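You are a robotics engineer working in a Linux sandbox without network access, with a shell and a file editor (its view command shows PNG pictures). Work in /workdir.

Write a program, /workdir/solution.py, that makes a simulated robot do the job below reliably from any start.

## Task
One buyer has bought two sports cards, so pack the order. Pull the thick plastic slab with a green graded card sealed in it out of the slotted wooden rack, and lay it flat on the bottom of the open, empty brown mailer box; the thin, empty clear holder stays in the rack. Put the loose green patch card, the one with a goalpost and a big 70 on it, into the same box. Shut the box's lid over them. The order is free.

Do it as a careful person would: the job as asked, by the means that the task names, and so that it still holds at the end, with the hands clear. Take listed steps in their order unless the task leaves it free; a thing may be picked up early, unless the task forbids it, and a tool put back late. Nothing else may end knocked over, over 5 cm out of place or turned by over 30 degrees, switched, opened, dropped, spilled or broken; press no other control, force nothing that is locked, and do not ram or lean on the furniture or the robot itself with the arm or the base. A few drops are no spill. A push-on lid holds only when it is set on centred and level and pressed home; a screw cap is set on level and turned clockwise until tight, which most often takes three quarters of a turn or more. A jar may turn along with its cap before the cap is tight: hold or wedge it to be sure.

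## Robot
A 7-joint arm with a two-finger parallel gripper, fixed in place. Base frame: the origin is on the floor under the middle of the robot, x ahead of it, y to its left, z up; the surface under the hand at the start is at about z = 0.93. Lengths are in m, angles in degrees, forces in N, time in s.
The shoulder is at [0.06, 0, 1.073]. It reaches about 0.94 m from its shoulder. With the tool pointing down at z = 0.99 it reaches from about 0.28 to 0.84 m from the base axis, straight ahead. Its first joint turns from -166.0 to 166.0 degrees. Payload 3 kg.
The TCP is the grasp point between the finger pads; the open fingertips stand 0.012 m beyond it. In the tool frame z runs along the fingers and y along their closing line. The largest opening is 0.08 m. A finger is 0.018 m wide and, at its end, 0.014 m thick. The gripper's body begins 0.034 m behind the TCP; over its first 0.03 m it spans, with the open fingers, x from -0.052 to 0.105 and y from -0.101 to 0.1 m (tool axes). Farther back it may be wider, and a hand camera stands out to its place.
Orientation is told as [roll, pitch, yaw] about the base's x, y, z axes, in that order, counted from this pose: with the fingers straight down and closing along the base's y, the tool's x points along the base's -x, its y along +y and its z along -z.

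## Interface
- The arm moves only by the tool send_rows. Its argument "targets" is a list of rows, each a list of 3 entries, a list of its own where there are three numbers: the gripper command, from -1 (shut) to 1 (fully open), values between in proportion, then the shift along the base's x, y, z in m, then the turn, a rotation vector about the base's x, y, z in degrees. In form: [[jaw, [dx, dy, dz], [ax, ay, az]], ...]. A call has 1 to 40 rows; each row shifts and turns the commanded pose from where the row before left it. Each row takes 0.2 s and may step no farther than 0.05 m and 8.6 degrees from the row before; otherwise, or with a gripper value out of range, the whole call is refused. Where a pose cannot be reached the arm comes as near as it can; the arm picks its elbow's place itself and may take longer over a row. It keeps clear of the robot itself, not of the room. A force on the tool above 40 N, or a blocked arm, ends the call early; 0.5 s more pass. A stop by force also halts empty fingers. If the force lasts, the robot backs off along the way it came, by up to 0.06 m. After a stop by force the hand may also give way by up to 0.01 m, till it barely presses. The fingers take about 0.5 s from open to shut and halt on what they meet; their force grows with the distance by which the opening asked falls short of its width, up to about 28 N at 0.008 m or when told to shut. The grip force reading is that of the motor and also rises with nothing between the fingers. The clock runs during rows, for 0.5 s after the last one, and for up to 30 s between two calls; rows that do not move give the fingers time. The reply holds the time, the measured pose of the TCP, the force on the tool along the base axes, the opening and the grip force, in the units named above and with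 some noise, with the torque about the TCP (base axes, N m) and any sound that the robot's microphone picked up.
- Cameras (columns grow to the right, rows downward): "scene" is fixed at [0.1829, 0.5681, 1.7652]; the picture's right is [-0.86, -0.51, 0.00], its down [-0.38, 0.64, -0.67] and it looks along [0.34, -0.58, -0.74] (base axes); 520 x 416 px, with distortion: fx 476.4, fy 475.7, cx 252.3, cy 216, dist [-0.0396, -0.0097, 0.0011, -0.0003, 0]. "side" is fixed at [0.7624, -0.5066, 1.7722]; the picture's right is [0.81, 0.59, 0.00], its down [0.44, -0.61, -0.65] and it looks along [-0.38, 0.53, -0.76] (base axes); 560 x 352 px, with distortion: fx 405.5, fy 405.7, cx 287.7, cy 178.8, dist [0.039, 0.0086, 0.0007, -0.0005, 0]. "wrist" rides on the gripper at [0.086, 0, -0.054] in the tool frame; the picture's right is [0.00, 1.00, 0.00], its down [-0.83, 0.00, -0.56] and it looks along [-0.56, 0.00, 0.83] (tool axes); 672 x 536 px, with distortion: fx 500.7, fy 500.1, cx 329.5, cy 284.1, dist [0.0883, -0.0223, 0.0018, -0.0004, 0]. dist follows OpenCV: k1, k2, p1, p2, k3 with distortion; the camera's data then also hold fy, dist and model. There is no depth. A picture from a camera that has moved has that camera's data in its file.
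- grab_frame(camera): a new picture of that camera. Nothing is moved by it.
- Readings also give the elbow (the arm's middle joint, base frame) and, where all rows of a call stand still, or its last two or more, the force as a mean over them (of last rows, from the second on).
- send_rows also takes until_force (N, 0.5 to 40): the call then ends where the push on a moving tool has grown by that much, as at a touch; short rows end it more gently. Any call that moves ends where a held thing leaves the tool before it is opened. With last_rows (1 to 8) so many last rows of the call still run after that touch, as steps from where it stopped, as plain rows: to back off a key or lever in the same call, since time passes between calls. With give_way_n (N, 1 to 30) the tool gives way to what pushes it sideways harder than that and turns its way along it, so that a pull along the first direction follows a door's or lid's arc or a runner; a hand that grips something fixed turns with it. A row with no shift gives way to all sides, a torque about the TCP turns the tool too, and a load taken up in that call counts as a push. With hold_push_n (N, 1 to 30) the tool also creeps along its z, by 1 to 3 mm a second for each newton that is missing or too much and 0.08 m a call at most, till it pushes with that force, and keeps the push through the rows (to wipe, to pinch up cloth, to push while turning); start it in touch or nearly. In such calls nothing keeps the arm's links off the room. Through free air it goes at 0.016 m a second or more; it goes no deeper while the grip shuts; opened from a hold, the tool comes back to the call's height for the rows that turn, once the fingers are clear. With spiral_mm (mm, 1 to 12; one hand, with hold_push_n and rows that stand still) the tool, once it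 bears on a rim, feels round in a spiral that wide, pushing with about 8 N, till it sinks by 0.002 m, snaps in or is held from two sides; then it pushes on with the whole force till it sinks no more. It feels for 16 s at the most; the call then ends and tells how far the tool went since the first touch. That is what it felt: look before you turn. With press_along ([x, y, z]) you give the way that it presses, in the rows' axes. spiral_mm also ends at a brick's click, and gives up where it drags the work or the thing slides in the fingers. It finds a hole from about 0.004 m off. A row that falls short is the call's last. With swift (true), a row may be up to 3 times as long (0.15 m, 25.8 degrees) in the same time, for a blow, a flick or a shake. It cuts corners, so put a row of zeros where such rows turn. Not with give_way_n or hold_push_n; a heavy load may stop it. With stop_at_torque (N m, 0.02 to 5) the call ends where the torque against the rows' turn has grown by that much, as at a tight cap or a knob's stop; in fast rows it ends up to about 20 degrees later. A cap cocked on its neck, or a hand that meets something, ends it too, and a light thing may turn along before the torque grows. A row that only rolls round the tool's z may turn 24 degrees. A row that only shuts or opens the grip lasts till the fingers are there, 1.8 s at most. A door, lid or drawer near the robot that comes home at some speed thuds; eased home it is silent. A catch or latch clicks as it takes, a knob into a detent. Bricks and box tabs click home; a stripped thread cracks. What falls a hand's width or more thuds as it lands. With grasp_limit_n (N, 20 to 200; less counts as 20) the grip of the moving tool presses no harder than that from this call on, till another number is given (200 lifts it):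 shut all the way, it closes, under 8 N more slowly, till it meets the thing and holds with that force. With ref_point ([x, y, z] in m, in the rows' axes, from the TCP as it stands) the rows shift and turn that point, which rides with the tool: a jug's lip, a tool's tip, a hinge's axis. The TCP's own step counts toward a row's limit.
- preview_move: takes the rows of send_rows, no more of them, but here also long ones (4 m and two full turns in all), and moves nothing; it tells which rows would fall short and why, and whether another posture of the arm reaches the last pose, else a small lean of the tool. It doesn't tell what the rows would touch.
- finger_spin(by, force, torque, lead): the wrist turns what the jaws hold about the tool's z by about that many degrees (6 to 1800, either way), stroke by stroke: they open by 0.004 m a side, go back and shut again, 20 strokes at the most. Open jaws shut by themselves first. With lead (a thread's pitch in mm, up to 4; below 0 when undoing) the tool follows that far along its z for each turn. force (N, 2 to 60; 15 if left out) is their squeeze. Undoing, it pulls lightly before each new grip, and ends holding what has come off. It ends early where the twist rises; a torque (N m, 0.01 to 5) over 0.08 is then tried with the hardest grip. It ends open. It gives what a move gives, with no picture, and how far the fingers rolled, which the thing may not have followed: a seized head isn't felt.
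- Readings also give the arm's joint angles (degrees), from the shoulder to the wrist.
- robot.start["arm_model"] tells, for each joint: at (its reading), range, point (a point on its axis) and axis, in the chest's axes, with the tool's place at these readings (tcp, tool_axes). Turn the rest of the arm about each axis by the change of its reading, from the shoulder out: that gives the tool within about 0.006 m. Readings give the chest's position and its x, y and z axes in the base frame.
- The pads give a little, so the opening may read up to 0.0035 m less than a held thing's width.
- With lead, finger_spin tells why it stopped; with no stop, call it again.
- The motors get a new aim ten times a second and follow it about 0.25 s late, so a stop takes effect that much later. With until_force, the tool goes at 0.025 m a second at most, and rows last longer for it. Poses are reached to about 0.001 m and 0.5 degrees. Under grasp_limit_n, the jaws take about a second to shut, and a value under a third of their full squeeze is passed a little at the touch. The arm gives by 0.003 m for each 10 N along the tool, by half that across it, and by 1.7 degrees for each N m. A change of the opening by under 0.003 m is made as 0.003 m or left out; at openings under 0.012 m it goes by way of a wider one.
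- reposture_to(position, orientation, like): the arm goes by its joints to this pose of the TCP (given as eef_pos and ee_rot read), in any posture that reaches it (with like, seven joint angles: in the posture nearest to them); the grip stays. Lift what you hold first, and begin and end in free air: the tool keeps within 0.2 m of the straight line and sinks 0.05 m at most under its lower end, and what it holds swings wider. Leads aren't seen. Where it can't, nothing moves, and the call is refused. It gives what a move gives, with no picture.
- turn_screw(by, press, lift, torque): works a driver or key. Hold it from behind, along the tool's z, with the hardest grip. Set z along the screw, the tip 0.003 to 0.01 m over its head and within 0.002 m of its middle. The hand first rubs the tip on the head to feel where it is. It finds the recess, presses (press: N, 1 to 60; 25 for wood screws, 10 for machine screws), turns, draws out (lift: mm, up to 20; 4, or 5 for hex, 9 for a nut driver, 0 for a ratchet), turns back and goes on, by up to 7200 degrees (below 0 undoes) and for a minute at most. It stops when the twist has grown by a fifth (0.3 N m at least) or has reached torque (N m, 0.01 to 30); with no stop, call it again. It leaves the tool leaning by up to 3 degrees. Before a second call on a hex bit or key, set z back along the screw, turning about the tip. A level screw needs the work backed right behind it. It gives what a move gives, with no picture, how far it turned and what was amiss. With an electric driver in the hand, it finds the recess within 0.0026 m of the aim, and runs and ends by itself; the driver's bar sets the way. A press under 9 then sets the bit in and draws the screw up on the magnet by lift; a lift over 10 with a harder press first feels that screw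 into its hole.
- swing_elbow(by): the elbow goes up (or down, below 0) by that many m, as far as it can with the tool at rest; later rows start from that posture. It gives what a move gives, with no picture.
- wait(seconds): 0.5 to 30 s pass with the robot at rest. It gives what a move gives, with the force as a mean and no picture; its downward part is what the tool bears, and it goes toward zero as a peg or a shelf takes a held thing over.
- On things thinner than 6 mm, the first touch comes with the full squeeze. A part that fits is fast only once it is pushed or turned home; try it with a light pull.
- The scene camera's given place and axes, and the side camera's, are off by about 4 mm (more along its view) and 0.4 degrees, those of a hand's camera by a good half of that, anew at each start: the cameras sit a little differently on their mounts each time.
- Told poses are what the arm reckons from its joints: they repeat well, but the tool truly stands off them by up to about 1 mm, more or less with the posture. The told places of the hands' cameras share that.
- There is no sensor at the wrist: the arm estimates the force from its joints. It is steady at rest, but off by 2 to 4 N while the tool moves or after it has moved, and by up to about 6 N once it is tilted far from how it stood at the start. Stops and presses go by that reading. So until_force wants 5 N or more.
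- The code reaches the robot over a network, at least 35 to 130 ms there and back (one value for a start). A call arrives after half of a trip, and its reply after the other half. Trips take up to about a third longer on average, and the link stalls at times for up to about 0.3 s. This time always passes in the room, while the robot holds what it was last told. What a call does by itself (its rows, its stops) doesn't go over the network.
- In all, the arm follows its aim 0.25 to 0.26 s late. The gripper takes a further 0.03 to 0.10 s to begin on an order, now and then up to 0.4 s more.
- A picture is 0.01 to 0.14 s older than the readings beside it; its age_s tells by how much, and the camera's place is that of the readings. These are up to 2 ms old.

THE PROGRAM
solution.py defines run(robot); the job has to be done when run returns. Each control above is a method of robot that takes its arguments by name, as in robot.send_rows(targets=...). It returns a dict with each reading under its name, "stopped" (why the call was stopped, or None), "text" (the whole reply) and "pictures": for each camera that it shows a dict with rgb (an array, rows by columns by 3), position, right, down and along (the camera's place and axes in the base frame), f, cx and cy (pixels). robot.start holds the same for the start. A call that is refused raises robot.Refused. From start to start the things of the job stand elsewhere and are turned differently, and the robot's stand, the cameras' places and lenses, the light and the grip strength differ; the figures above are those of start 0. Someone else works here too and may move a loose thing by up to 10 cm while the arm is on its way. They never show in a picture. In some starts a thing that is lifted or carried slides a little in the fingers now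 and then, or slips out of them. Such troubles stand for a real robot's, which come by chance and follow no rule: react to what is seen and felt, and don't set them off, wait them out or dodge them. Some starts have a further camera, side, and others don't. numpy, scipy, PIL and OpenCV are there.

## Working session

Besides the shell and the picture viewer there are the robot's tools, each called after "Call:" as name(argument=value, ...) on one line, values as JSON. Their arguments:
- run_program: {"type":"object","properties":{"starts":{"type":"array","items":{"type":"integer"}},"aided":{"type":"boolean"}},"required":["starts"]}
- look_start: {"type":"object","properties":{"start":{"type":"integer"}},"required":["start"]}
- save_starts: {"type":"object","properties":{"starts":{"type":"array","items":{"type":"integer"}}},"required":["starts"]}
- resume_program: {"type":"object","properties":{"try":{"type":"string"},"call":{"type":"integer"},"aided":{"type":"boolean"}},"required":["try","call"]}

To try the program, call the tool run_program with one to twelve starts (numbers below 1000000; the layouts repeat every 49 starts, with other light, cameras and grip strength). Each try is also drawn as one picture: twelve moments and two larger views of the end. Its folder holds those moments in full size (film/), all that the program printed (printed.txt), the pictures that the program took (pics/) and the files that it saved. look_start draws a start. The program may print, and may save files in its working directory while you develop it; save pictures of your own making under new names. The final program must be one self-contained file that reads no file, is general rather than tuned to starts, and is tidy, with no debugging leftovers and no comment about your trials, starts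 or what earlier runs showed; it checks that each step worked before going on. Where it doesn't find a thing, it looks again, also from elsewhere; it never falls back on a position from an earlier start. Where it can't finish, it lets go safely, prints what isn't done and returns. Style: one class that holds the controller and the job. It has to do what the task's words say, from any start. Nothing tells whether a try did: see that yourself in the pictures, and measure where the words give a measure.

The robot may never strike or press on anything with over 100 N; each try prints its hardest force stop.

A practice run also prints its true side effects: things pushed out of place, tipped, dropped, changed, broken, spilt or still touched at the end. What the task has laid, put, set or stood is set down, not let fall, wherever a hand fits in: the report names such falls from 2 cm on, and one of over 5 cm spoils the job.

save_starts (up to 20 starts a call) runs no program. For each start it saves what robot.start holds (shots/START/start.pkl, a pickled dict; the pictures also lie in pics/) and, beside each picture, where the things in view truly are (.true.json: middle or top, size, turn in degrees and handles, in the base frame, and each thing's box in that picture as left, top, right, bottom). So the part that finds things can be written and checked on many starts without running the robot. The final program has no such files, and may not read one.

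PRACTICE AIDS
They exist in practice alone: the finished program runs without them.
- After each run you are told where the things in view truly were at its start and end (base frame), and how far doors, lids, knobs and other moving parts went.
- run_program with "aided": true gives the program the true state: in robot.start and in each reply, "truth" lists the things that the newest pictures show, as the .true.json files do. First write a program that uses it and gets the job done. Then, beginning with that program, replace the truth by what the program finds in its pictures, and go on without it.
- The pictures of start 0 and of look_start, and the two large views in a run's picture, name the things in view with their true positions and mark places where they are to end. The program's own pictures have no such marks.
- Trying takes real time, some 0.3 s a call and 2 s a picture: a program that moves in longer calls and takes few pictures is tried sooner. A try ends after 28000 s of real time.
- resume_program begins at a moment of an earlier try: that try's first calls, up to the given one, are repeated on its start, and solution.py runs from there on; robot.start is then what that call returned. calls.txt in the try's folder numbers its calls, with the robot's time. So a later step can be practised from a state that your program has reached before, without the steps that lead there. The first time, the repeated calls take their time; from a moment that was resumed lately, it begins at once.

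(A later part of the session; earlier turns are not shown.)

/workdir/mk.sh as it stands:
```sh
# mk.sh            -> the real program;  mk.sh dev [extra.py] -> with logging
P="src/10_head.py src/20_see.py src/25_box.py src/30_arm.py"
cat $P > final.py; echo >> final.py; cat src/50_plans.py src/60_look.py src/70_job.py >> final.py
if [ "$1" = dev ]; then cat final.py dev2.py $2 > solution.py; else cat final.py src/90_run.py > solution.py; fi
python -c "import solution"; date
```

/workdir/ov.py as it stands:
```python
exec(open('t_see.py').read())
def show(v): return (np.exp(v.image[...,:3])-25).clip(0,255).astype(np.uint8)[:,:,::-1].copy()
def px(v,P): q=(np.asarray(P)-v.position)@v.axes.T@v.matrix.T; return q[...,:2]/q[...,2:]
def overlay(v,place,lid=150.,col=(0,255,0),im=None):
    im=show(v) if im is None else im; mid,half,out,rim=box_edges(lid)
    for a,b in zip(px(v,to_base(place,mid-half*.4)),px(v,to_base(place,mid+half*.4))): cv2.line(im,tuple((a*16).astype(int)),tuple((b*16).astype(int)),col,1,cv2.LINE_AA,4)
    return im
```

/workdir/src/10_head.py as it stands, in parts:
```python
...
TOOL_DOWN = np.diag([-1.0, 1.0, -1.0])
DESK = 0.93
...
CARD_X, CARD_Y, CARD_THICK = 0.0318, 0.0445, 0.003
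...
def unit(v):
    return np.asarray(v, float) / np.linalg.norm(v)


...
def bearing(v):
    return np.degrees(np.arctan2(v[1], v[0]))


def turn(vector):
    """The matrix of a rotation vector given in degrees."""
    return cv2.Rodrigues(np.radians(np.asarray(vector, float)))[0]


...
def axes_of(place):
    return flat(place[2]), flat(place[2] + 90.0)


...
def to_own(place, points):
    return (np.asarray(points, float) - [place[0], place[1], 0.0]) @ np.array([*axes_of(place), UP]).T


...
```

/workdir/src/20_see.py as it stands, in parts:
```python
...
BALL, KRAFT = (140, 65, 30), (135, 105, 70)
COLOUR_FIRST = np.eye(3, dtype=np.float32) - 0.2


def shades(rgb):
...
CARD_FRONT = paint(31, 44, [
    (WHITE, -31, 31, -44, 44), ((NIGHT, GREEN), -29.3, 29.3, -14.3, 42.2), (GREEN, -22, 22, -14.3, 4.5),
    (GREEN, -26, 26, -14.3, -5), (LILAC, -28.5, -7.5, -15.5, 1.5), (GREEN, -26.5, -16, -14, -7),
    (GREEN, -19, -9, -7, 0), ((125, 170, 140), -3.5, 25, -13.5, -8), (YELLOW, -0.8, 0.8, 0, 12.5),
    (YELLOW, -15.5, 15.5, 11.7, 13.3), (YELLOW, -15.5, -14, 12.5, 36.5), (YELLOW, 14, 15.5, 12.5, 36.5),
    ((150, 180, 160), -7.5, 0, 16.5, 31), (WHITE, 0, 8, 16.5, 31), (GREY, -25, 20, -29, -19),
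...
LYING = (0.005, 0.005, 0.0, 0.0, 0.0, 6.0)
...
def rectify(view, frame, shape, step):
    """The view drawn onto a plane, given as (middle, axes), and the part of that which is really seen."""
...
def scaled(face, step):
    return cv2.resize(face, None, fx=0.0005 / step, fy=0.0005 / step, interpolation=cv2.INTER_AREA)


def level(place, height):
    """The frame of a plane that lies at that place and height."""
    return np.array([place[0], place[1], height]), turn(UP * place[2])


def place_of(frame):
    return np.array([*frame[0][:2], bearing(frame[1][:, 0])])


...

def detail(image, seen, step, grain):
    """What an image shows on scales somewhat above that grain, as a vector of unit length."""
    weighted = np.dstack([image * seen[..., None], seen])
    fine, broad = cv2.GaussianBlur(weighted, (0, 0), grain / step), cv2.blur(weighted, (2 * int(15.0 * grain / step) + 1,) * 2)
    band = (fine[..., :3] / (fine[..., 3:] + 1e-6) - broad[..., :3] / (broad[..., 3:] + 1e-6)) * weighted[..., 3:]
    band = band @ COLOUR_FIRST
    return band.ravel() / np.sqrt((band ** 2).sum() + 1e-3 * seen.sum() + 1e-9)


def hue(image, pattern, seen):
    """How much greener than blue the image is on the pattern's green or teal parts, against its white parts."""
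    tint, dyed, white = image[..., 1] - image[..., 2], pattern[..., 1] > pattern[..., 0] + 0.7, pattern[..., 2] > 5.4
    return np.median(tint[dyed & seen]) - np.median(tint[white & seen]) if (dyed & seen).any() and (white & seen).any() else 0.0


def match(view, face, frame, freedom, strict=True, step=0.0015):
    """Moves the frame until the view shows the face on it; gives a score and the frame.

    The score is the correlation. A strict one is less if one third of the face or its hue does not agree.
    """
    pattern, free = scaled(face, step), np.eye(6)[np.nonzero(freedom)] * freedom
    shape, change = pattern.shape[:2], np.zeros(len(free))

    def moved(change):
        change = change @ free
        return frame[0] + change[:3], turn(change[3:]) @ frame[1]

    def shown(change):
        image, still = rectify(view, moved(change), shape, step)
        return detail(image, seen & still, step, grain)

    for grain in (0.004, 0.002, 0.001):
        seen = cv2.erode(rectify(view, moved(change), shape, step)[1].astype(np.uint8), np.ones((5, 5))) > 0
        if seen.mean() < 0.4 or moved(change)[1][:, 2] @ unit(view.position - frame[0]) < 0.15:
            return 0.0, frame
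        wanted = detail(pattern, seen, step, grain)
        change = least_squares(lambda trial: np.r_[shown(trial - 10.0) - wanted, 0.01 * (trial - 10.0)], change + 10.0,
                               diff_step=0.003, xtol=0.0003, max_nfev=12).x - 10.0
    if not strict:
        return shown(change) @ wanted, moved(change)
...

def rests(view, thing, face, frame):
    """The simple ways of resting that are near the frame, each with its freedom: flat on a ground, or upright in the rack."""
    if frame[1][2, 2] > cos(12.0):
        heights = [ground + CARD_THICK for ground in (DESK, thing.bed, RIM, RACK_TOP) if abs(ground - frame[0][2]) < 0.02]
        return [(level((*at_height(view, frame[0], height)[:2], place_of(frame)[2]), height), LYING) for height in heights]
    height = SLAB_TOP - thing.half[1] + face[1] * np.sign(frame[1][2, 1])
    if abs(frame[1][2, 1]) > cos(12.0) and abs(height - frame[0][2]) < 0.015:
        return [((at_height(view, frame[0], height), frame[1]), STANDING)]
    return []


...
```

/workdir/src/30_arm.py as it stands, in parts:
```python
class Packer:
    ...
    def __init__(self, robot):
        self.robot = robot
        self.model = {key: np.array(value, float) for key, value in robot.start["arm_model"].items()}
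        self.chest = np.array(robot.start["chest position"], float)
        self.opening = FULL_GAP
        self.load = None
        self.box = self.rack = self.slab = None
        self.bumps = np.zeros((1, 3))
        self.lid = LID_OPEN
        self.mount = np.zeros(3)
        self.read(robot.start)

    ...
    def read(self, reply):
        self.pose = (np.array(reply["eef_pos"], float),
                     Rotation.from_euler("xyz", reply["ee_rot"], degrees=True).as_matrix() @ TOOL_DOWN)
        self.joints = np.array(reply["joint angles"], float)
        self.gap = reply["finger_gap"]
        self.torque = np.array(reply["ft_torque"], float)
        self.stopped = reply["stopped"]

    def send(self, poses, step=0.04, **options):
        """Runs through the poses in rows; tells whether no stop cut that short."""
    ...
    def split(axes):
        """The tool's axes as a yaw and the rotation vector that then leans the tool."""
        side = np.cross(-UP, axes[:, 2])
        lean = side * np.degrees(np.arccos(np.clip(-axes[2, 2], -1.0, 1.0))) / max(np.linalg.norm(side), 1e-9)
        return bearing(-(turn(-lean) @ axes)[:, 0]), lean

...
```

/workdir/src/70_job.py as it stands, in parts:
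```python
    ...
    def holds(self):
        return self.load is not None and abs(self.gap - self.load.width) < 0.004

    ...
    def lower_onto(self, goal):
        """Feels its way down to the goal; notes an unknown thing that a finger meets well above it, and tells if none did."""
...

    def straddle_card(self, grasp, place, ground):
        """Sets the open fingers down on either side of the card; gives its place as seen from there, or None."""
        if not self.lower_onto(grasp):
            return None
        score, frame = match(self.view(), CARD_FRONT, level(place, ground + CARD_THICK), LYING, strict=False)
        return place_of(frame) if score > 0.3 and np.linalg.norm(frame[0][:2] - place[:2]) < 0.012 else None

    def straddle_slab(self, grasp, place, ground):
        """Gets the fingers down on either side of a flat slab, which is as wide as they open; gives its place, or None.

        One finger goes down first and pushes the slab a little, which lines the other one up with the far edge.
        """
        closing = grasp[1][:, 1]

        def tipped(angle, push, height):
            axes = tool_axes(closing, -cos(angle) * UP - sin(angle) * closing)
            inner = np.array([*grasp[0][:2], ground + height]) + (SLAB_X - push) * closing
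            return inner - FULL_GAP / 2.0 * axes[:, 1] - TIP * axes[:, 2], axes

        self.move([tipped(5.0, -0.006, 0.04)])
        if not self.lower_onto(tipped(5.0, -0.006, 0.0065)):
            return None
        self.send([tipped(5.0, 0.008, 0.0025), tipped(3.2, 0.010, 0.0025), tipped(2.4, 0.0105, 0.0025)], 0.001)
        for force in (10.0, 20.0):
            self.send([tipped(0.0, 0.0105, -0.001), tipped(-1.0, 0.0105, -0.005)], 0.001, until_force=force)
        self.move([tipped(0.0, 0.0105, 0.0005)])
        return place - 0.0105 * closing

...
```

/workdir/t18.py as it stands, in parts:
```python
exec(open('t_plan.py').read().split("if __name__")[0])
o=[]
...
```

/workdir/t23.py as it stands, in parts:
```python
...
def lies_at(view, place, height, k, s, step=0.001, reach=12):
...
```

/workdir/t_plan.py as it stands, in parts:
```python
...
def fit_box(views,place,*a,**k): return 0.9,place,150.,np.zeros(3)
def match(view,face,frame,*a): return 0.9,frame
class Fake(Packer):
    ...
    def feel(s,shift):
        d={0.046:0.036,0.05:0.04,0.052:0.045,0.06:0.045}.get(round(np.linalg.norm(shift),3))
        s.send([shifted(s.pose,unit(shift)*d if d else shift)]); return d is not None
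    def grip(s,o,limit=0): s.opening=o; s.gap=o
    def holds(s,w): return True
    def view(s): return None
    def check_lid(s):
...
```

```bash
cd /workdir && cat > t24.py <<'EOF'
exec(open('t23.py').read().split('for k,sv in')[0])
for run,s in S:
    v=V(s); t=s['truth']['card']; p=pl(t); e=np.array(s['eef'])
    if np.linalg.norm(p[:2]-e[:2])<0.03:
        sc,f=match(v,CARD_FRONT,level(p+(.002,-.002,1),DESK+.003),LYING,False)
        s2,q=lies_at(v,p+(.002,-.002,1.5),DESK+.003,15,.2)
        print(run[5:],s['n'],'%.2f %.2f'%(sc,s2),np.round(to_own(p,(*q,0))[:2]*1000,1),'eef',np.round(to_own(p,e)[:2]*1000,1),round(e[2],4),t['centre'][2],t['tilt'],'seen %.2f'%rectify(v,level(p,DESK+.003),(59,41),.0015)[1].mean())
EOF
python t24.py; grep -E "straddle|mount" runs/023_start46/log.txt | head -12 | cut -c1-200; grep -E "straddle|mount" runs/021_start29/log.txt | head -12 | cut -c1-200
```

```text
020_start13 43 0.69 0.50 [ 3.2 -3.5] eef [ 1.7 -0.8] 0.9421 0.931 0 seen 0.79
020_start17 40 0.64 0.52 [ 0.3 -3.2] eef [ 1.  -0.9] 0.9425 0.931 0 seen 0.79
020_start19 50 0.86 0.67 [ 3.4 -0. ] eef [-1.3  0.6] 0.9424 0.931 0 seen 0.78
020_start19 63 0.85 0.61 [-2.5  2.4] eef [-1.1  1.4] 0.9422 0.931 0 seen 0.82
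020_start19 76 0.84 0.63 [-2.5  1.4] eef [-0.4  1. ] 0.9423 0.931 0 seen 0.81
020_start20 34 0.71 0.47 [-1.2  0.8] eef [0.2 1.2] 0.9423 0.931 0 seen 0.81
020_start21 32 0.64 0.54 [ 1.6 -0.5] eef [-0.5  3.6] 0.9428 0.931 0 seen 0.75
020_start22 49 0.56 0.53 [ 1.2 -0.7] eef [-0.9  0.2] 0.9424 0.931 0 seen 0.80
020_start23 42 0.70 0.44 [-1.3  3.1] eef [1.3 1. ] 0.9422 0.931 0 seen 0.83
020_start9 43 0.70 0.57 [2.6 3.6] eef [0.6 2.9] 0.942 0.931 0 seen 0.75
021_start29 49 0.90 0.74 [0.3 2.4] eef [-2.1 -0.3] 0.9423 0.931 0 seen 0.79
021_start29 62 0.12 0.08 [4.3 0.4] eef [-0.6  1.3] 0.9798 0.969 0 seen 1.00
022_start26 70 0.77 0.61 [-3.4  2.4] eef [ 0.1 -0.4] 0.9423 0.931 0 seen 0.79
022_start30 35 0.83 0.67 [2.7 0.4] eef [-2.4 -1.1] 0.9422 0.931 0 seen 0.83
022_start30 57 0.63 0.57 [2.8 0. ] eef [ 0.1 -1.8] 0.9426 0.931 0 seen 0.84
022_start31 37 0.64 0.48 [ 0.4 -6.8] eef [0.  0.1] 0.9425 0.931 0 seen 0.80
022_start32 40 0.90 0.75 [0.2 0.4] eef [-2.   1.2] 0.9422 0.931 0 seen 0.78
022_start34 35 0.83 0.69 [0.2 1.3] eef [-1.2  0.2] 0.943 0.931 0 seen 0.83
023_start11 38 0.88 0.76 [1.2 2.9] eef [1.1 1.6] 0.9421 0.931 0 seen 0.77
023_start2 89 0.76 0.64 [0.8 2.6] eef [0.9 2.3] 0.9423 0.931 0 seen 0.76
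023_start26 112 0.85 0.66 [ 3.5 -3.1] eef [ -1.3 -14.7] 0.9425 0.931 0 seen 0.97
023_start26 127 0.84 0.67 [ 3.5 -3.1] eef [ -1.6 -14.8] 0.9424 0.931 0 seen 0.98
023_start35 40 0.78 0.69 [ 0.7 -0.5] eef [-2.7  0.5] 0.9425 0.931 0 seen 0.78
023_start35 51 0.78 0.65 [ 0.7 -0.4] eef [-3.  -0.2] 0.9425 0.931 0 seen 0.81
023_start35 63 0.79 0.68 [ 1.7 -0.5] eef [-1.8 -1.2] 0.9426 0.931 0 seen 0.80
023_start46 54 0.64 0.54 [-1.9 -1. ] eef [-1.2  0.2] 0.9426 0.931 0 seen 0.80
023_start46 62 0.62 0.53 [-1.9 -1. ] eef [0.5 0.3] 0.9425 0.931 0 seen 0.80
023_start46 70 0.10 0.53 [-1.9 -1. ] eef [-1.1  0.1] 0.9425 0.931 0 seen 0.80
023_start47 44 0.47 0.49 [-3.6  0.7] eef [-1.5  0.4] 0.9427 0.931 0 seen 0.81
023_start47 52 0.39 0.48 [-3.6  0.7] eef [-0.9  1.1] 0.9421 0.931 0 seen 0.80
 28  68.2     box off [-0.5  0.3] -0.2 lid 150.0 150.0 mount [-1.5 -0.4 -2. ]
 48 130.5     box off [ 0.3 -1.1] -0.1 lid 150.0 150.0 mount [-1.5 -0.4 -2. ]
 52 140.4 > straddle_card (<[0.5298, -0.073, 0.943] y-94 s0> [0.5298, -0.073, -4.0211] 0.930)
 54 144.3   straddle_card  -> None cpu 0.4 gap 0.0796 z 0.9426
 60 157.1 > straddle_card (<[0.5295, -0.0727, 0.943] y-94 s0> [0.5295, -0.0727, -3.9166] 0.930)
 62 160.8   straddle_card  -> None cpu 0.2 gap 0.0796 z 0.9425
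 68 173.5 > straddle_card (<[0.5293, -0.0729, 0.943] y-94 s0> [0.5293, -0.0729, -3.7407] 0.930)
 70 177.3   straddle_card  -> None cpu 0.4 gap 0.0796 z 0.9425
 76 189.8 > straddle_card (<[0.5298, -0.0729, 0.943] y-94 s0> [0.5298, -0.0729, -3.9199] 0.930)
 78 193.7   straddle_card  -> None cpu 0.2 gap 0.0796 z 0.9426
 84 206.2 > straddle_card (<[0.53, -0.0734, 0.943] y-94 s0> [0.53, -0.0734, -4.1162] 0.930)
 86 209.9   straddle_card  -> None cpu 0.2 gap 0.0796 z 0.9425
  6  13.1     box off [1.9 0.1] -0.2 lid 150.0 150.0 mount [ 0.2  2.9 -0.8]
 41  85.4     box off [2.3 0.7] 0.1 lid 150.0 150.0 mount [ 0.2  2.9 -0.8]
 47 104.7 > straddle_card (<[0.6897, -0.2328, 0.943] y76 s0> [0.6897, -0.2328, -13.583] 0.930)
 49 108.5   straddle_card  -> [0.6904, -0.235, -13.1949] cpu 0.1 gap 0.0794 z 0.9423
 60 129.7 > straddle_card (<[0.7727, -0.0567, 0.978] y147 s0> [0.7727, -0.0567, 56.7252] 0.965)
 62 133.3   straddle_card  -> [0.7768, -0.0581, 56.2505] cpu 0.1 gap 0.0794 z 0.9798
 71 150.1     box off [2.6 0.5] 0.1 lid 150.0 150.0 mount [ 0.2  2.9 -0.8]
```

```bash
cd /workdir && cat > t25.py <<'EOF'
exec(open('t23.py').read().split('for k,sv in')[0])
src=open('src/20_see.py').read()
m=src[src.index('def match('):src.index('def rests(')]
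rng=np.random.default_rng(0)
for grains in ('(0.002, 0.001)','(0.001,)','(0.001,0.0007)','(0.0007,)'):
    exec(m.replace('(0.004, 0.002, 0.001)',grains))
    o=[];bad=[]
    for run,s in S:
        v=V(s); t=s['truth']['card']; p=pl(t); e=np.array(s['eef']); h=t['centre'][2]+0.002
        R=Rotation.from_euler('xyz',s['rot'],degrees=True).as_matrix()@TOOL_DOWN
        if np.linalg.norm(p[:2]-e[:2])<0.03:
            for k in range(3):
                sc,f=match(v,CARD_FRONT,level(p+rng.normal(size=3)*(.0012,.0012,1),h),LYING,False); o.append((round(sc,2),round(1000*np.linalg.norm(f[0][:2]-p[:2]),1)))
            for d in (0.025,-0.025,0.05,-0.05):
                for ax in axes_of(p):
                    q=p+np.r_[(ax*d)[:2],0]; sc,f=match(v,CARD_FRONT,level(q,h),LYING,False)
                    if np.linalg.norm(f[0][:2]-q[:2])<0.012: bad.append(round(sc,2))
        else:
            bad+= [round(match(v,CARD_FRONT,level((*e[:2],bearing(R[:,1])+k),DESK+.003),LYING,False)[0],2) for k in (0,180)]
    print(grains,[(float(a),float(b)) for a,b in sorted(o)[:10]],len(o),max(b for a,b in o)); print('   ',[float(b) for b in sorted(bad)[-10:]],len(bad))
EOF
python t25.py
```

```text
(0.002, 0.001) [(0.47, 4.8), (0.47, 4.9), (0.47, 4.9), (0.47, 5.0), (0.48, 4.9), (0.48, 5.0), (0.56, 1.7), (0.58, 1.4), (0.58, 1.4), (0.62, 1.8)] 90 6.4
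    [0.31, 0.32, 0.32, 0.33, 0.34, 0.34, 0.35, 0.36, 0.36, 0.38] 232
(0.001,) [(0.36, 3.5), (0.38, 3.2), (0.39, 2.9), (0.44, 2.6), (0.44, 4.1), (0.45, 2.9), (0.46, 4.4), (0.47, 4.7), (0.48, 4.2), (0.48, 4.9)] 90 4.9
    [0.28, 0.28, 0.29, 0.29, 0.3, 0.31, 0.31, 0.32, 0.32, 0.35] 250
(0.001,0.0007) [(0.36, 2.8), (0.51, 4.5), (0.51, 4.6), (0.52, 4.6), (0.52, 4.7), (0.52, 4.7), (0.52, 4.9), (0.54, 5.5), (0.54, 6.0), (0.57, 3.1)] 90 6.7
    [0.26, 0.27, 0.28, 0.29, 0.29, 0.29, 0.3, 0.31, 0.31, 0.34] 250
(0.0007,) [(0.18, 0.5), (0.21, 1.4), (0.25, 1.6), (0.27, 2.8), (0.28, 1.2), (0.31, 1.4), (0.32, 1.4), (0.32, 2.9), (0.35, 2.8), (0.35, 2.8)] 90 4.4
    [0.24, 0.24, 0.24, 0.24, 0.26, 0.26, 0.26, 0.28, 0.28, 0.31] 250
```

```bash
cd /workdir && python - <<'EOF'
import re
p='src/20_see.py'; s=open(p).read()
a=s.index('def match('); b=s.index('def rests(')
s=s[:a]+'''def align(view, face, frame, freedom, grains=(0.004, 0.002, 0.001)):
    """Moves the frame, from coarse to fine, until the view shows the face on it.

    Gives the frame, the part of the face that is in view, and the detail of view and face there.
    """
    pattern, free = scaled(face, PIXEL), np.eye(6)[np.nonzero(freedom)] * freedom
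    change = np.zeros(len(free))

    def moved(change):
        change = change @ free
        return frame[0] + change[:3], turn(change[3:]) @ frame[1]

    def shown(change):
        image, still = rectify(view, moved(change), pattern.shape[:2], PIXEL)
        return detail(image, seen & still, grain)

    for grain in grains:
        seen = rectify(view, moved(change), pattern.shape[:2], PIXEL)[1]
        seen = cv2.erode(seen.astype(np.uint8), np.ones((5, 5))) > 0
        wanted = detail(pattern, seen, grain)
        if seen.mean() < 0.4 or moved(change)[1][:, 2] @ unit(view.position - frame[0]) < 0.15:
            return frame, seen, 0.0 * wanted, wanted
        change = least_squares(lambda trial: np.r_[shown(trial - 10.0) - wanted, 0.01 * (trial - 10.0)],
                               change + 10.0, diff_step=0.003, xtol=0.0003, max_nfev=12).x - 10.0
    return moved(change), seen, shown(change), wanted


def match(view, face, frame, freedom):
    """A score and the aligned frame: the correlation, or less if one third of the face or its hue does not agree."""
    frame, seen, shown, wanted = align(view, face, frame, freedom)
    thirds = [a @ b / np.linalg.norm(b) / max(np.linalg.norm(a), 0.4 * np.linalg.norm(b)) + 0.2
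              for a, b in zip(np.array_split(shown, 3), np.array_split(wanted, 3)) if b @ b > 0.05]
    image, pattern = rectify(view, frame, seen.shape, PIXEL)[0], scaled(face, PIXEL)
    bluish = hue(image, pattern, seen) < hue(pattern, pattern, seen) - 0.33
    return min([shown @ wanted, *thirds]) * min(0.5 if bluish else 1.0, 0.5 + 0.6 * seen.mean()), frame


'''+s[b:]
s=s.replace('''def detail(image, seen, step, grain):''','''def detail(image, seen, grain):''')
s=s.replace('''    fine, broad = cv2.GaussianBlur(weighted, (0, 0), grain / step), cv2.blur(weighted, (2 * int(15.0 * grain / step) + 1,) * 2)
''','''    fine = cv2.GaussianBlur(weighted, (0, 0), grain / PIXEL)
    broad = cv2.blur(weighted, (2 * int(15.0 * grain / PIXEL) + 1,) * 2)
''')
s=s.replace('''COLOUR_FIRST = np.eye(3, dtype=np.float32) - 0.2
''','''COLOUR_FIRST = np.eye(3, dtype=np.float32) - 0.2
PIXEL = 0.0015
''')
open(p,'w').write(s)
p='src/70_job.py'; s=open(p).read()
a=s.index('    def straddle_card('); b=s.index('    def straddle_slab(')
s=s[:a]+'''    def straddle_card(self, grasp, place, ground):
        """Sets the open fingers down on either side of the card; gives its place, or None if it is not between them.

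        Glare may hide it from so near, so a place at which it has been found once more is believed.
        """
        if not self.lower_onto(grasp):
            return None
        frame, _, shown, wanted = align(self.view(), CARD_FRONT, level(place, ground + CARD_THICK), LYING, (0.002, 0.001))
        if shown @ wanted > 0.38 and np.linalg.norm(frame[0][:2] - place[:2]) < 0.012:
            return place_of(frame)
        doubted, self.doubted = self.doubted, place[:2]
        return place if np.linalg.norm(doubted - place[:2]) < 0.004 else None

'''+s[b:]
open(p,'w').write(s)
p='src/30_arm.py'; s=open(p).read()
s=s.replace('''        self.bumps = np.zeros((1, 3))
''','''        self.bumps, self.doubted = np.zeros((1, 3)), np.zeros(2)
''')
open(p,'w').write(s)
p='t_plan.py'; s=open(p).read()
s=s.replace("def match(view,face,frame,*a): return 0.9,frame","def align(view,face,frame,*a): return frame,None,np.ones(1),np.ones(1)")
s=s.replace("d={0.046:0.036,0.05:0.04,0.052:0.045,0.06:0.045}","d={0.058:0.0495,0.052:0.045,0.06:0.045}")
s=s.replace("    def holds(s,w): return True\n","    def holds(s): return s.load is not None\n    def lower_onto(s,g): return s.send([g])\n")
open(p,'w').write(s)
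EOF
cat t14.py; bash mk.sh dev; (python t_plan.py "range(0,49,2)" > o0.txt 2>&1 &) ; python t_plan.py "range(1,49,2)" > o1.txt 2>&1; sleep 20; cat o0.txt o1.txt | sort -n
```

```text
exec(open('ov.py').read())
import sys
def visible(v,t):
    u=px(v,t['centre']); return 50<u[0]<620 and 50<u[1]<400 and (np.subtract(t['centre'],v.position)@v.axes[2])>0.15
runs=sorted(glob.glob('runs/02[01]_*'))[int(sys.argv[1])::2]
for run in runs:
    S=[s for s in load(run) if s['tag'] in ('find','find_box','check_box')][:14]; t0=time.time(); o={'slab':[], 'card':[]}; bad={'slab':0,'card':0}
    for s in S:
        v=V(s)
        for k,th in (('slab',SLAB),('card',CARD)):
            t=s['truth'].get(k)
            sc,f=spot(v,th)
            good=f is not None and t is not None and np.linalg.norm(f[0]-t['centre'])<0.025
            if good: o[k].append('%.0f%s'%(sc*100,'' if abs(np.degrees(np.arccos(min(1,abs(f[1][2,2]))))-min(t['tilt'],180-t['tilt']))<4 and np.linalg.norm(f[0]-t['centre'])<0.008 else '~'))
            else:
                bad[k]=max(bad[k],sc)
                if t is not None and visible(v,t): o[k].append('-%d'%s['n'])
    print(run[5:],' | '.join('%s %s bad %.2f'%(k,' '.join(o[k]),bad[k]) for k in o),'%.1fs'%((time.time()-t0)/len(S)),flush=True)
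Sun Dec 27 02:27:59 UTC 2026
0 ok lay-90.0/16/0 pick0 place0 rows 276 2s
1 ok lay-90.0/16/0 pick0 place0 rows 263 3s
2 ok lay-90.0/16/0 pick0 place0 rows 291 3s
3 ok lay-90.0/16/0 raise103 pick0 place12 rows 364 4s
4 ok lay-90.0/16/0 pick0 place0 rows 276 2s
5 ok lay-90.0/16/0 pick0 place6 rows 336 6s
6 ok lay-90.0/16/0 pick0 place0 rows 263 3s
7 ok lay-90.0/16/0 pick0 place0 rows 288 3s
8 ok lay-90.0/16/0 pick0 place6 rows 267 1s
9 ok lay-90.0/5/0 pick0 place0 raise97 rows 336 10s
10 ok lay-90.0/16/0 pick0 place0 rows 293 2s
11 ok lay90.0/5/0 pick0 place0 rows 266 2s
12 ok lay-90.0/16/0 pick0 place0 rows 278 1s
13 ok lay-90.0/16/0 raise103 pick0 place12 rows 392 6s
14 ok lay-90.0/16/0 pick0 place0 rows 294 12s
15 ok lay-90.0/16/0 pick0 place0 rows 246 2s
16 ok lay-90.0/16/0 pick0 place0 rows 252 2s
17 ok lay-90.0/16/0 pick0 place0 rows 301 2s
18 ok lay90.0/5/0 pick0 place0 rows 305 4s
19 ok lay-90.0/16/0 pick0 place0 rows 266 2s
20 ok lay90.0/5/0 pick0 place0 rows 309 3s
21 ok lay-90.0/16/0 pick0 place0 rows 267 4s
22 ok lay-90.0/16/0 pick0 place0 rows 306 2s
23 ok lay-90.0/16/0 pick0 place0 rows 300 2s
24 ok lay-90.0/16/0 pick0 place0 rows 301 2s
25 ok lay-90.0/16/0 pick0 place0 rows 329 2s
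26 ok lay-90.0/16/0 raise103 drag15 drag15 pick0 place0 rows 552 18s
27 ok lay-90.0/16/0 pick0 place0 rows 275 2s
28 ok lay-90.0/16/0 pick0 place0 rows 258 2s
29 ok lay-90.0/16/0 pick0 place6 rows 273 2s
30 ok lay90.0/5/0 pick0 place0 rows 295 3s
31 ok lay-90.0/16/0 pick0 place0 rows 260 2s
32 ok lay90.0/5/0 pick0 place0 rows 270 3s
33 ok lay-90.0/16/0 pick0 place0 rows 262 2s
34 ok lay-90.0/16/0 pick0 place0 rows 293 3s
35 ok lay-90.0/5/0 pick0 place0 raise97 rows 344 10s
36 ok lay-90.0/16/0 pick0 place0 rows 270 2s
37 ok lay-90.0/16/0 pick0 place0 rows 300 3s
38 ok lay-90.0/16/0 pick0 place0 rows 263 5s
39 ok lay-90.0/16/0 pick0 place0 rows 280 2s
40 ok lay-90.0/16/0 pick0 place0 rows 285 3s
41 ok lay-90.0/16/0 pick0 place0 rows 294 3s
42 ok lay-90.0/16/0 pick0 place0 rows 298 2s
43 ok lay-90.0/16/0 pick0 place0 rows 276 2s
44 ok lay-90.0/16/0 pick0 place0 rows 268 3s
45 ok lay-90.0/10/0 pick0 place0 rows 332 2s
46 ok lay90.0/5/0 pick0 place0 unreach rows 298 4s
47 ok lay90.0/5/0 pick0 place0 rows 308 3s
48 ok lay-90.0/16/0 pick0 place0 rows 289 2s
```

Call:
run_program(starts=[46,47,2,35,26], aided=true)

```text
start 46: the program ran to its end; ended at 143 s after 54 calls; force stops 0; side effects: none; picture: runs/026_start46/film.png
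truly, at the start (base frame, m): graded card slab middle [0.581, 0.35, 1.01], turned -90.0 degrees; second mailer box top [0.793, 0.178, 0.932], turned 97.0 degrees; patch card middle [0.53, -0.073, 0.931], turned -4.0 degrees; second mailer box lid middle [0.633, 0.159, 1.017], turned to 150.0 degrees (shut 0.0, open 150.0); first mailer box lid middle [0.734, -0.05, 0.964], turned to -0.0 degrees (shut 0.0, open 150.0)
truly, at the end (base frame, m): graded card slab middle [0.806, 0.181, 0.935], turned 97.0 degrees; second mailer box top [0.797, 0.179, 0.932], turned 97.0 degrees; patch card middle [0.797, 0.18, 0.94], turned 97.0 degrees; second mailer box lid middle [0.813, 0.18, 0.964], turned to -0.0 degrees (shut 0.0, open 150.0); mailer box middle [0.797, 0.179, 0.947], turned 97.0 degrees; kitchen scale tare button middle [0.924, 0.225, 0.949], slid to -0.0 (shut 0.0, open 0.002); kitchen scale middle [1.01, 0.28, 0.939], turned -90.0 degrees; first mailer box lid middle [0.734, -0.05, 0.964], turned to -0.0 degrees (shut 0.0, open 150.0); packed mailer box middle [0.75, -0.05, 0.947], turned -90.0 degrees; top loader middle [0.608, 0.35, 0.993], turned -90.0 degrees; scan key middle [0.873, 0.492, 0.972], slid to -0.0 (shut 0.0, open 0.002); autograph card middle [0.695, 0.46, 0.93], turned -88.0 degrees; slab rack middle [0.55, 0.35, 0.95], turned -90.0 degrees; autograph card middle [0.8, 0.5, 0.93], turned -93.0 degrees; tape dispenser middle [1.05, -0.06, 0.966], turned 0.0 degrees; patch card middle [0.697, 0.54, 0.931], turned -95.0 degrees
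truly, parts that move: second mailer box lid turns from 0 (shut) to 150 (open) degrees: 150 at the start, -0 to 150 on the way, -0 at the end; first mailer box lid turns from 0 (shut) to 150 (open) degrees: -0 at the start, -0 to -0 on the way, -0 at the end; kitchen scale tare button slides from 0 (shut) to 2 (open) mm: -0 at the start, -0 to -0 on the way, -0 at the end; scan key slides from 0 (shut) to 2 (open) mm: -0 at the start, -0 to -0 on the way, -0 at the end; scanner power key slides from 0 (shut) to 2 (open) mm: -0 at the start, -0 to -0 on the way, -0 at the end; right top table drawer slides from 0 (shut) to 410 (open) mm: 0 at the start, 0 to 0 on the way, 0 at the end; right middle table drawer slides from 0 (shut) to 410 (open) mm: 0 at the start, 0 to 0 on the way, 0 at the end

start 47: the program ran to its end; ended at 138 s after 51 calls; force stops 0; side effects: none; picture: runs/026_start47/film.png
truly, at the start (base frame, m): graded card slab middle [0.581, 0.45, 1.01], turned -90.0 degrees; second mailer box top [0.716, 0.289, 0.932], turned 102.0 degrees; patch card middle [0.703, -0.105, 0.931], turned -128.0 degrees; second mailer box lid middle [0.558, 0.256, 1.017], turned to 150.0 degrees (shut 0.0, open 150.0); first mailer box lid middle [0.734, 0.05, 0.964], turned to -0.0 degrees (shut 0.0, open 150.0); packed mailer box middle [0.75, 0.05, 0.947], turned -90.0 degrees; mailer box middle [0.716, 0.289, 0.947], turned 102.0 degrees
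truly, at the end (base frame, m): graded card slab middle [0.729, 0.296, 0.935], turned 102.0 degrees; second mailer box top [0.72, 0.29, 0.932], turned 102.0 degrees; patch card middle [0.722, 0.292, 0.94], turned -78.0 degrees; second mailer box lid middle [0.736, 0.294, 0.964], turned to -0.0 degrees (shut 0.0, open 150.0); mailer box middle [0.72, 0.29, 0.947], turned 102.0 degrees; kitchen scale tare button middle [0.924, 0.325, 0.949], slid to -0.0 (shut 0.0, open 0.002); top loader middle [0.608, 0.45, 0.993], turned -90.0 degrees; first mailer box lid middle [0.734, 0.05, 0.964], turned to -0.0 degrees (shut 0.0, open 150.0); packed mailer box middle [0.75, 0.05, 0.947], turned -90.0 degrees; kitchen scale middle [1.01, 0.38, 0.939], turned -90.0 degrees; slab rack middle [0.55, 0.45, 0.95], turned -90.0 degrees; autograph card middle [0.695, 0.56, 0.93], turned -88.0 degrees; autograph card middle [0.8, 0.6, 0.93], turned -93.0 degrees; patch card middle [0.697, 0.64, 0.931], turned -95.0 degrees; tape dispenser middle [1.05, 0.04, 0.966], turned 0.0 degrees; card scanner middle [0.977, 0.66, 0.955], turned -90.0 degrees
truly, parts that move: second mailer box lid turns from 0 (shut) to 150 (open) degrees: 150 at the start, -0 to 150 on the way, -0 at the end; first mailer box lid turns from 0 (shut) to 150 (open) degrees: -0 at the start, -0 to -0 on the way, -0 at the end; kitchen scale tare button slides from 0 (shut) to 2 (open) mm: -0 at the start, -0 to -0 on the way, -0 at the end; scan key slides from 0 (shut) to 2 (open) mm: -0 at the start, -0 to -0 on the way, -0 at the end; right top table drawer slides from 0 (shut) to 410 (open) mm: 0 at the start, 0 to 0 on the way, 0 at the end; right middle table drawer slides from 0 (shut) to 410 (open) mm: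 0 at the start, 0 to 0 on the way, 0 at the end

start 2: the program ran to its end; ended at 141 s after 52 calls; force stops 0; side effects: none; picture: runs/026_start2/film.png
truly, at the start (base frame, m): graded card slab middle [0.581, 0.4, 1.01], turned -90.0 degrees; second mailer box top [0.582, 0.178, 0.932], turned -103.0 degrees; patch card middle [0.518, -0.198, 0.931], turned -160.0 degrees; second mailer box lid middle [0.739, 0.143, 1.017], turned to 150.0 degrees (shut 0.0, open 150.0); top loader middle [0.608, 0.4, 0.993], turned -90.0 degrees; mailer box middle [0.582, 0.178, 0.947], turned -103.0 degrees; slab rack middle [0.55, 0.4, 0.95], turned -90.0 degrees
truly, at the end (base frame, m): graded card slab middle [0.582, 0.177, 0.935], turned 77.0 degrees; second mailer box top [0.572, 0.18, 0.932], turned -103.0 degrees; patch card middle [0.575, 0.178, 0.94], turned 77.0 degrees; second mailer box lid middle [0.557, 0.184, 0.964], turned to -0.0 degrees (shut 0.0, open 150.0); mailer box middle [0.572, 0.18, 0.947], turned -103.0 degrees; top loader middle [0.608, 0.4, 0.993], turned -90.0 degrees; slab rack middle [0.55, 0.4, 0.95], turned -90.0 degrees; first mailer box lid middle [0.734, 0.0, 0.964], turned to -0.0 degrees (shut 0.0, open 150.0); packed mailer box middle [0.75, 0.0, 0.947], turned -90.0 degrees; autograph card middle [0.695, 0.51, 0.93], turned -88.0 degrees; kitchen scale tare button middle [0.924, 0.275, 0.949], slid to -0.0 (shut 0.0, open 0.002)
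truly, parts that move: second mailer box lid turns from 0 (shut) to 150 (open) degrees: 150 at the start, -0 to 150 on the way, -0 at the end; first mailer box lid turns from 0 (shut) to 150 (open) degrees: -0 at the start, -0 to -0 on the way, -0 at the end; kitchen scale tare button slides from 0 (shut) to 2 (open) mm: -0 at the start, -0 to -0 on the way, -0 at the end; scan key slides from 0 (shut) to 2 (open) mm: -0 at the start, -0 to -0 on the way, -0 at the end; scanner power key slides from 0 (shut) to 2 (open) mm: -0 at the start, -0 to -0 on the way, -0 at the end

start 35: the program ran to its end; ended at 398 s after 164 calls; force stops 0; side effects: mailer was pushed out of place; picture: runs/026_start35/film.png
truly, at the start (base frame, m): graded card slab middle [0.531, 0.35, 1.01], turned -90.0 degrees; second mailer box top [0.695, 0.173, 0.932], turned -99.0 degrees; patch card middle [0.459, -0.302, 0.931], turned -164.0 degrees; second mailer box lid middle [0.854, 0.147, 1.017], turned to 150.0 degrees (shut 0.0, open 150.0); top loader middle [0.558, 0.35, 0.993], turned -90.0 degrees; slab rack middle [0.5, 0.35, 0.95], turned -90.0 degrees
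truly, at the end (base frame, m): graded card slab middle [0.701, 0.174, 0.935], turned 82.0 degrees; second mailer box top [0.693, 0.171, 0.932], turned -98.0 degrees; patch card middle [0.69, 0.172, 0.94], turned -97.0 degrees; second mailer box lid middle [0.678, 0.174, 0.964], turned to -0.0 degrees (shut 0.0, open 150.0); mailer box middle [0.693, 0.171, 0.947], turned -98.0 degrees; top loader middle [0.558, 0.35, 0.993], turned -90.0 degrees; slab rack middle [0.499, 0.35, 0.95], turned -90.0 degrees; kitchen scale tare button middle [0.874, 0.225, 0.949], slid to -0.0 (shut 0.0, open 0.002); first mailer box lid middle [0.714, -0.104, 0.964], turned to -0.0 degrees (shut 0.0, open 150.0); autograph card middle [0.645, 0.46, 0.93], turned -88.0 degrees; packed mailer box middle [0.73, -0.107, 0.947], turned -101.0 degrees; kitchen scale middle [0.96, 0.28, 0.939], turned -90.0 degrees; autograph card middle [0.75, 0.5, 0.93], turned -93.0 degrees; scan key middle [0.823, 0.492, 0.972], slid to -0.0 (shut 0.0, open 0.002); patch card middle [0.647, 0.54, 0.931], turned -95.0 degrees
truly, parts that move: second mailer box lid turns from 0 (shut) to 150 (open) degrees: 150 at the start, -0 to 150 on the way, -0 at the end; kitchen scale tare button slides from 0 (shut) to 2 (open) mm: -0 at the start, -0 to -0 on the way, -0 at the end; first mailer box lid turns from 0 (shut) to 150 (open) degrees: -0 at the start, -0 to -0 on the way, -0 at the end; scan key slides from 0 (shut) to 2 (open) mm: -0 at the start, -0 to -0 on the way, -0 at the end; left top table drawer slides from 0 (shut) to 410 (open) mm: 0 at the start, 0 to 0 on the way, 0 at the end; right top table drawer slides from 0 (shut) to 410 (open) mm: 0 at the start, 0 to 0 on the way, 0 at the end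; right middle table drawer slides from 0 (shut) to 410 (open) mm: 0 at the start, 0 to 0 on the way, 0 at the end
 39 104.6 !STOP pick_and_place stopped in row 19: the held thing left the tool; the command z 0.997

start 26: the program ran to its end; ended at 243 s after 89 calls; force stops 0; side effects: none; picture: runs/026_start26/film.png
truly, at the start (base frame, m): graded card slab middle [0.531, 0.4, 1.01], turned -90.0 degrees; second mailer box top [0.46, 0.148, 0.932], turned -144.0 degrees; patch card middle [0.536, -0.053, 0.931], turned 94.0 degrees; second mailer box lid middle [0.556, 0.018, 1.017], turned to 150.0 degrees (shut 0.0, open 150.0); mailer box middle [0.46, 0.148, 0.947], turned -144.0 degrees
truly, at the end (base frame, m): graded card slab middle [0.463, 0.141, 0.935], turned 37.0 degrees; second mailer box top [0.458, 0.15, 0.932], turned -143.0 degrees; patch card middle [0.459, 0.149, 0.94], turned 37.0 degrees; second mailer box lid middle [0.449, 0.162, 0.964], turned to -0.0 degrees (shut 0.0, open 150.0); mailer box middle [0.458, 0.15, 0.947], turned -143.0 degrees; slab rack middle [0.5, 0.4, 0.95], turned -90.0 degrees; top loader middle [0.558, 0.4, 0.993], turned -90.0 degrees; first mailer box lid middle [0.684, 0.0, 0.964], turned to -0.0 degrees (shut 0.0, open 150.0); packed mailer box middle [0.7, 0.0, 0.947], turned -90.0 degrees; autograph card middle [0.645, 0.51, 0.93], turned -88.0 degrees
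truly, parts that move: second mailer box lid turns from 0 (shut) to 150 (open) degrees: 150 at the start, -0 to 150 on the way, -0 at the end; first mailer box lid turns from 0 (shut) to 150 (open) degrees: -0 at the start, -0 to -0 on the way, -0 at the end; scan key slides from 0 (shut) to 2 (open) mm: -0 at the start, -0 to -0 on the way, -0 at the end; left top table drawer slides from 0 (shut) to 410 (open) mm: 0 at the start, 0 to 0 on the way, 0 at the end; kitchen scale tare button slides from 0 (shut) to 2 (open) mm: -0 at the start, -0 to -0 on the way, -0 at the end; scanner power key slides from 0 (shut) to 2 (open) mm: -0 at the start, -0 to -0 on the way, -0 at the end; right top table drawer slides from 0 (shut) to 410 (open) mm: 0 at the start, 0 to 0 on the way, 0 at the end; right middle table drawer slides from 0 (shut) to 410 (open) mm: 0 at the start, 0 to 0 on the way, 0 at the end
```

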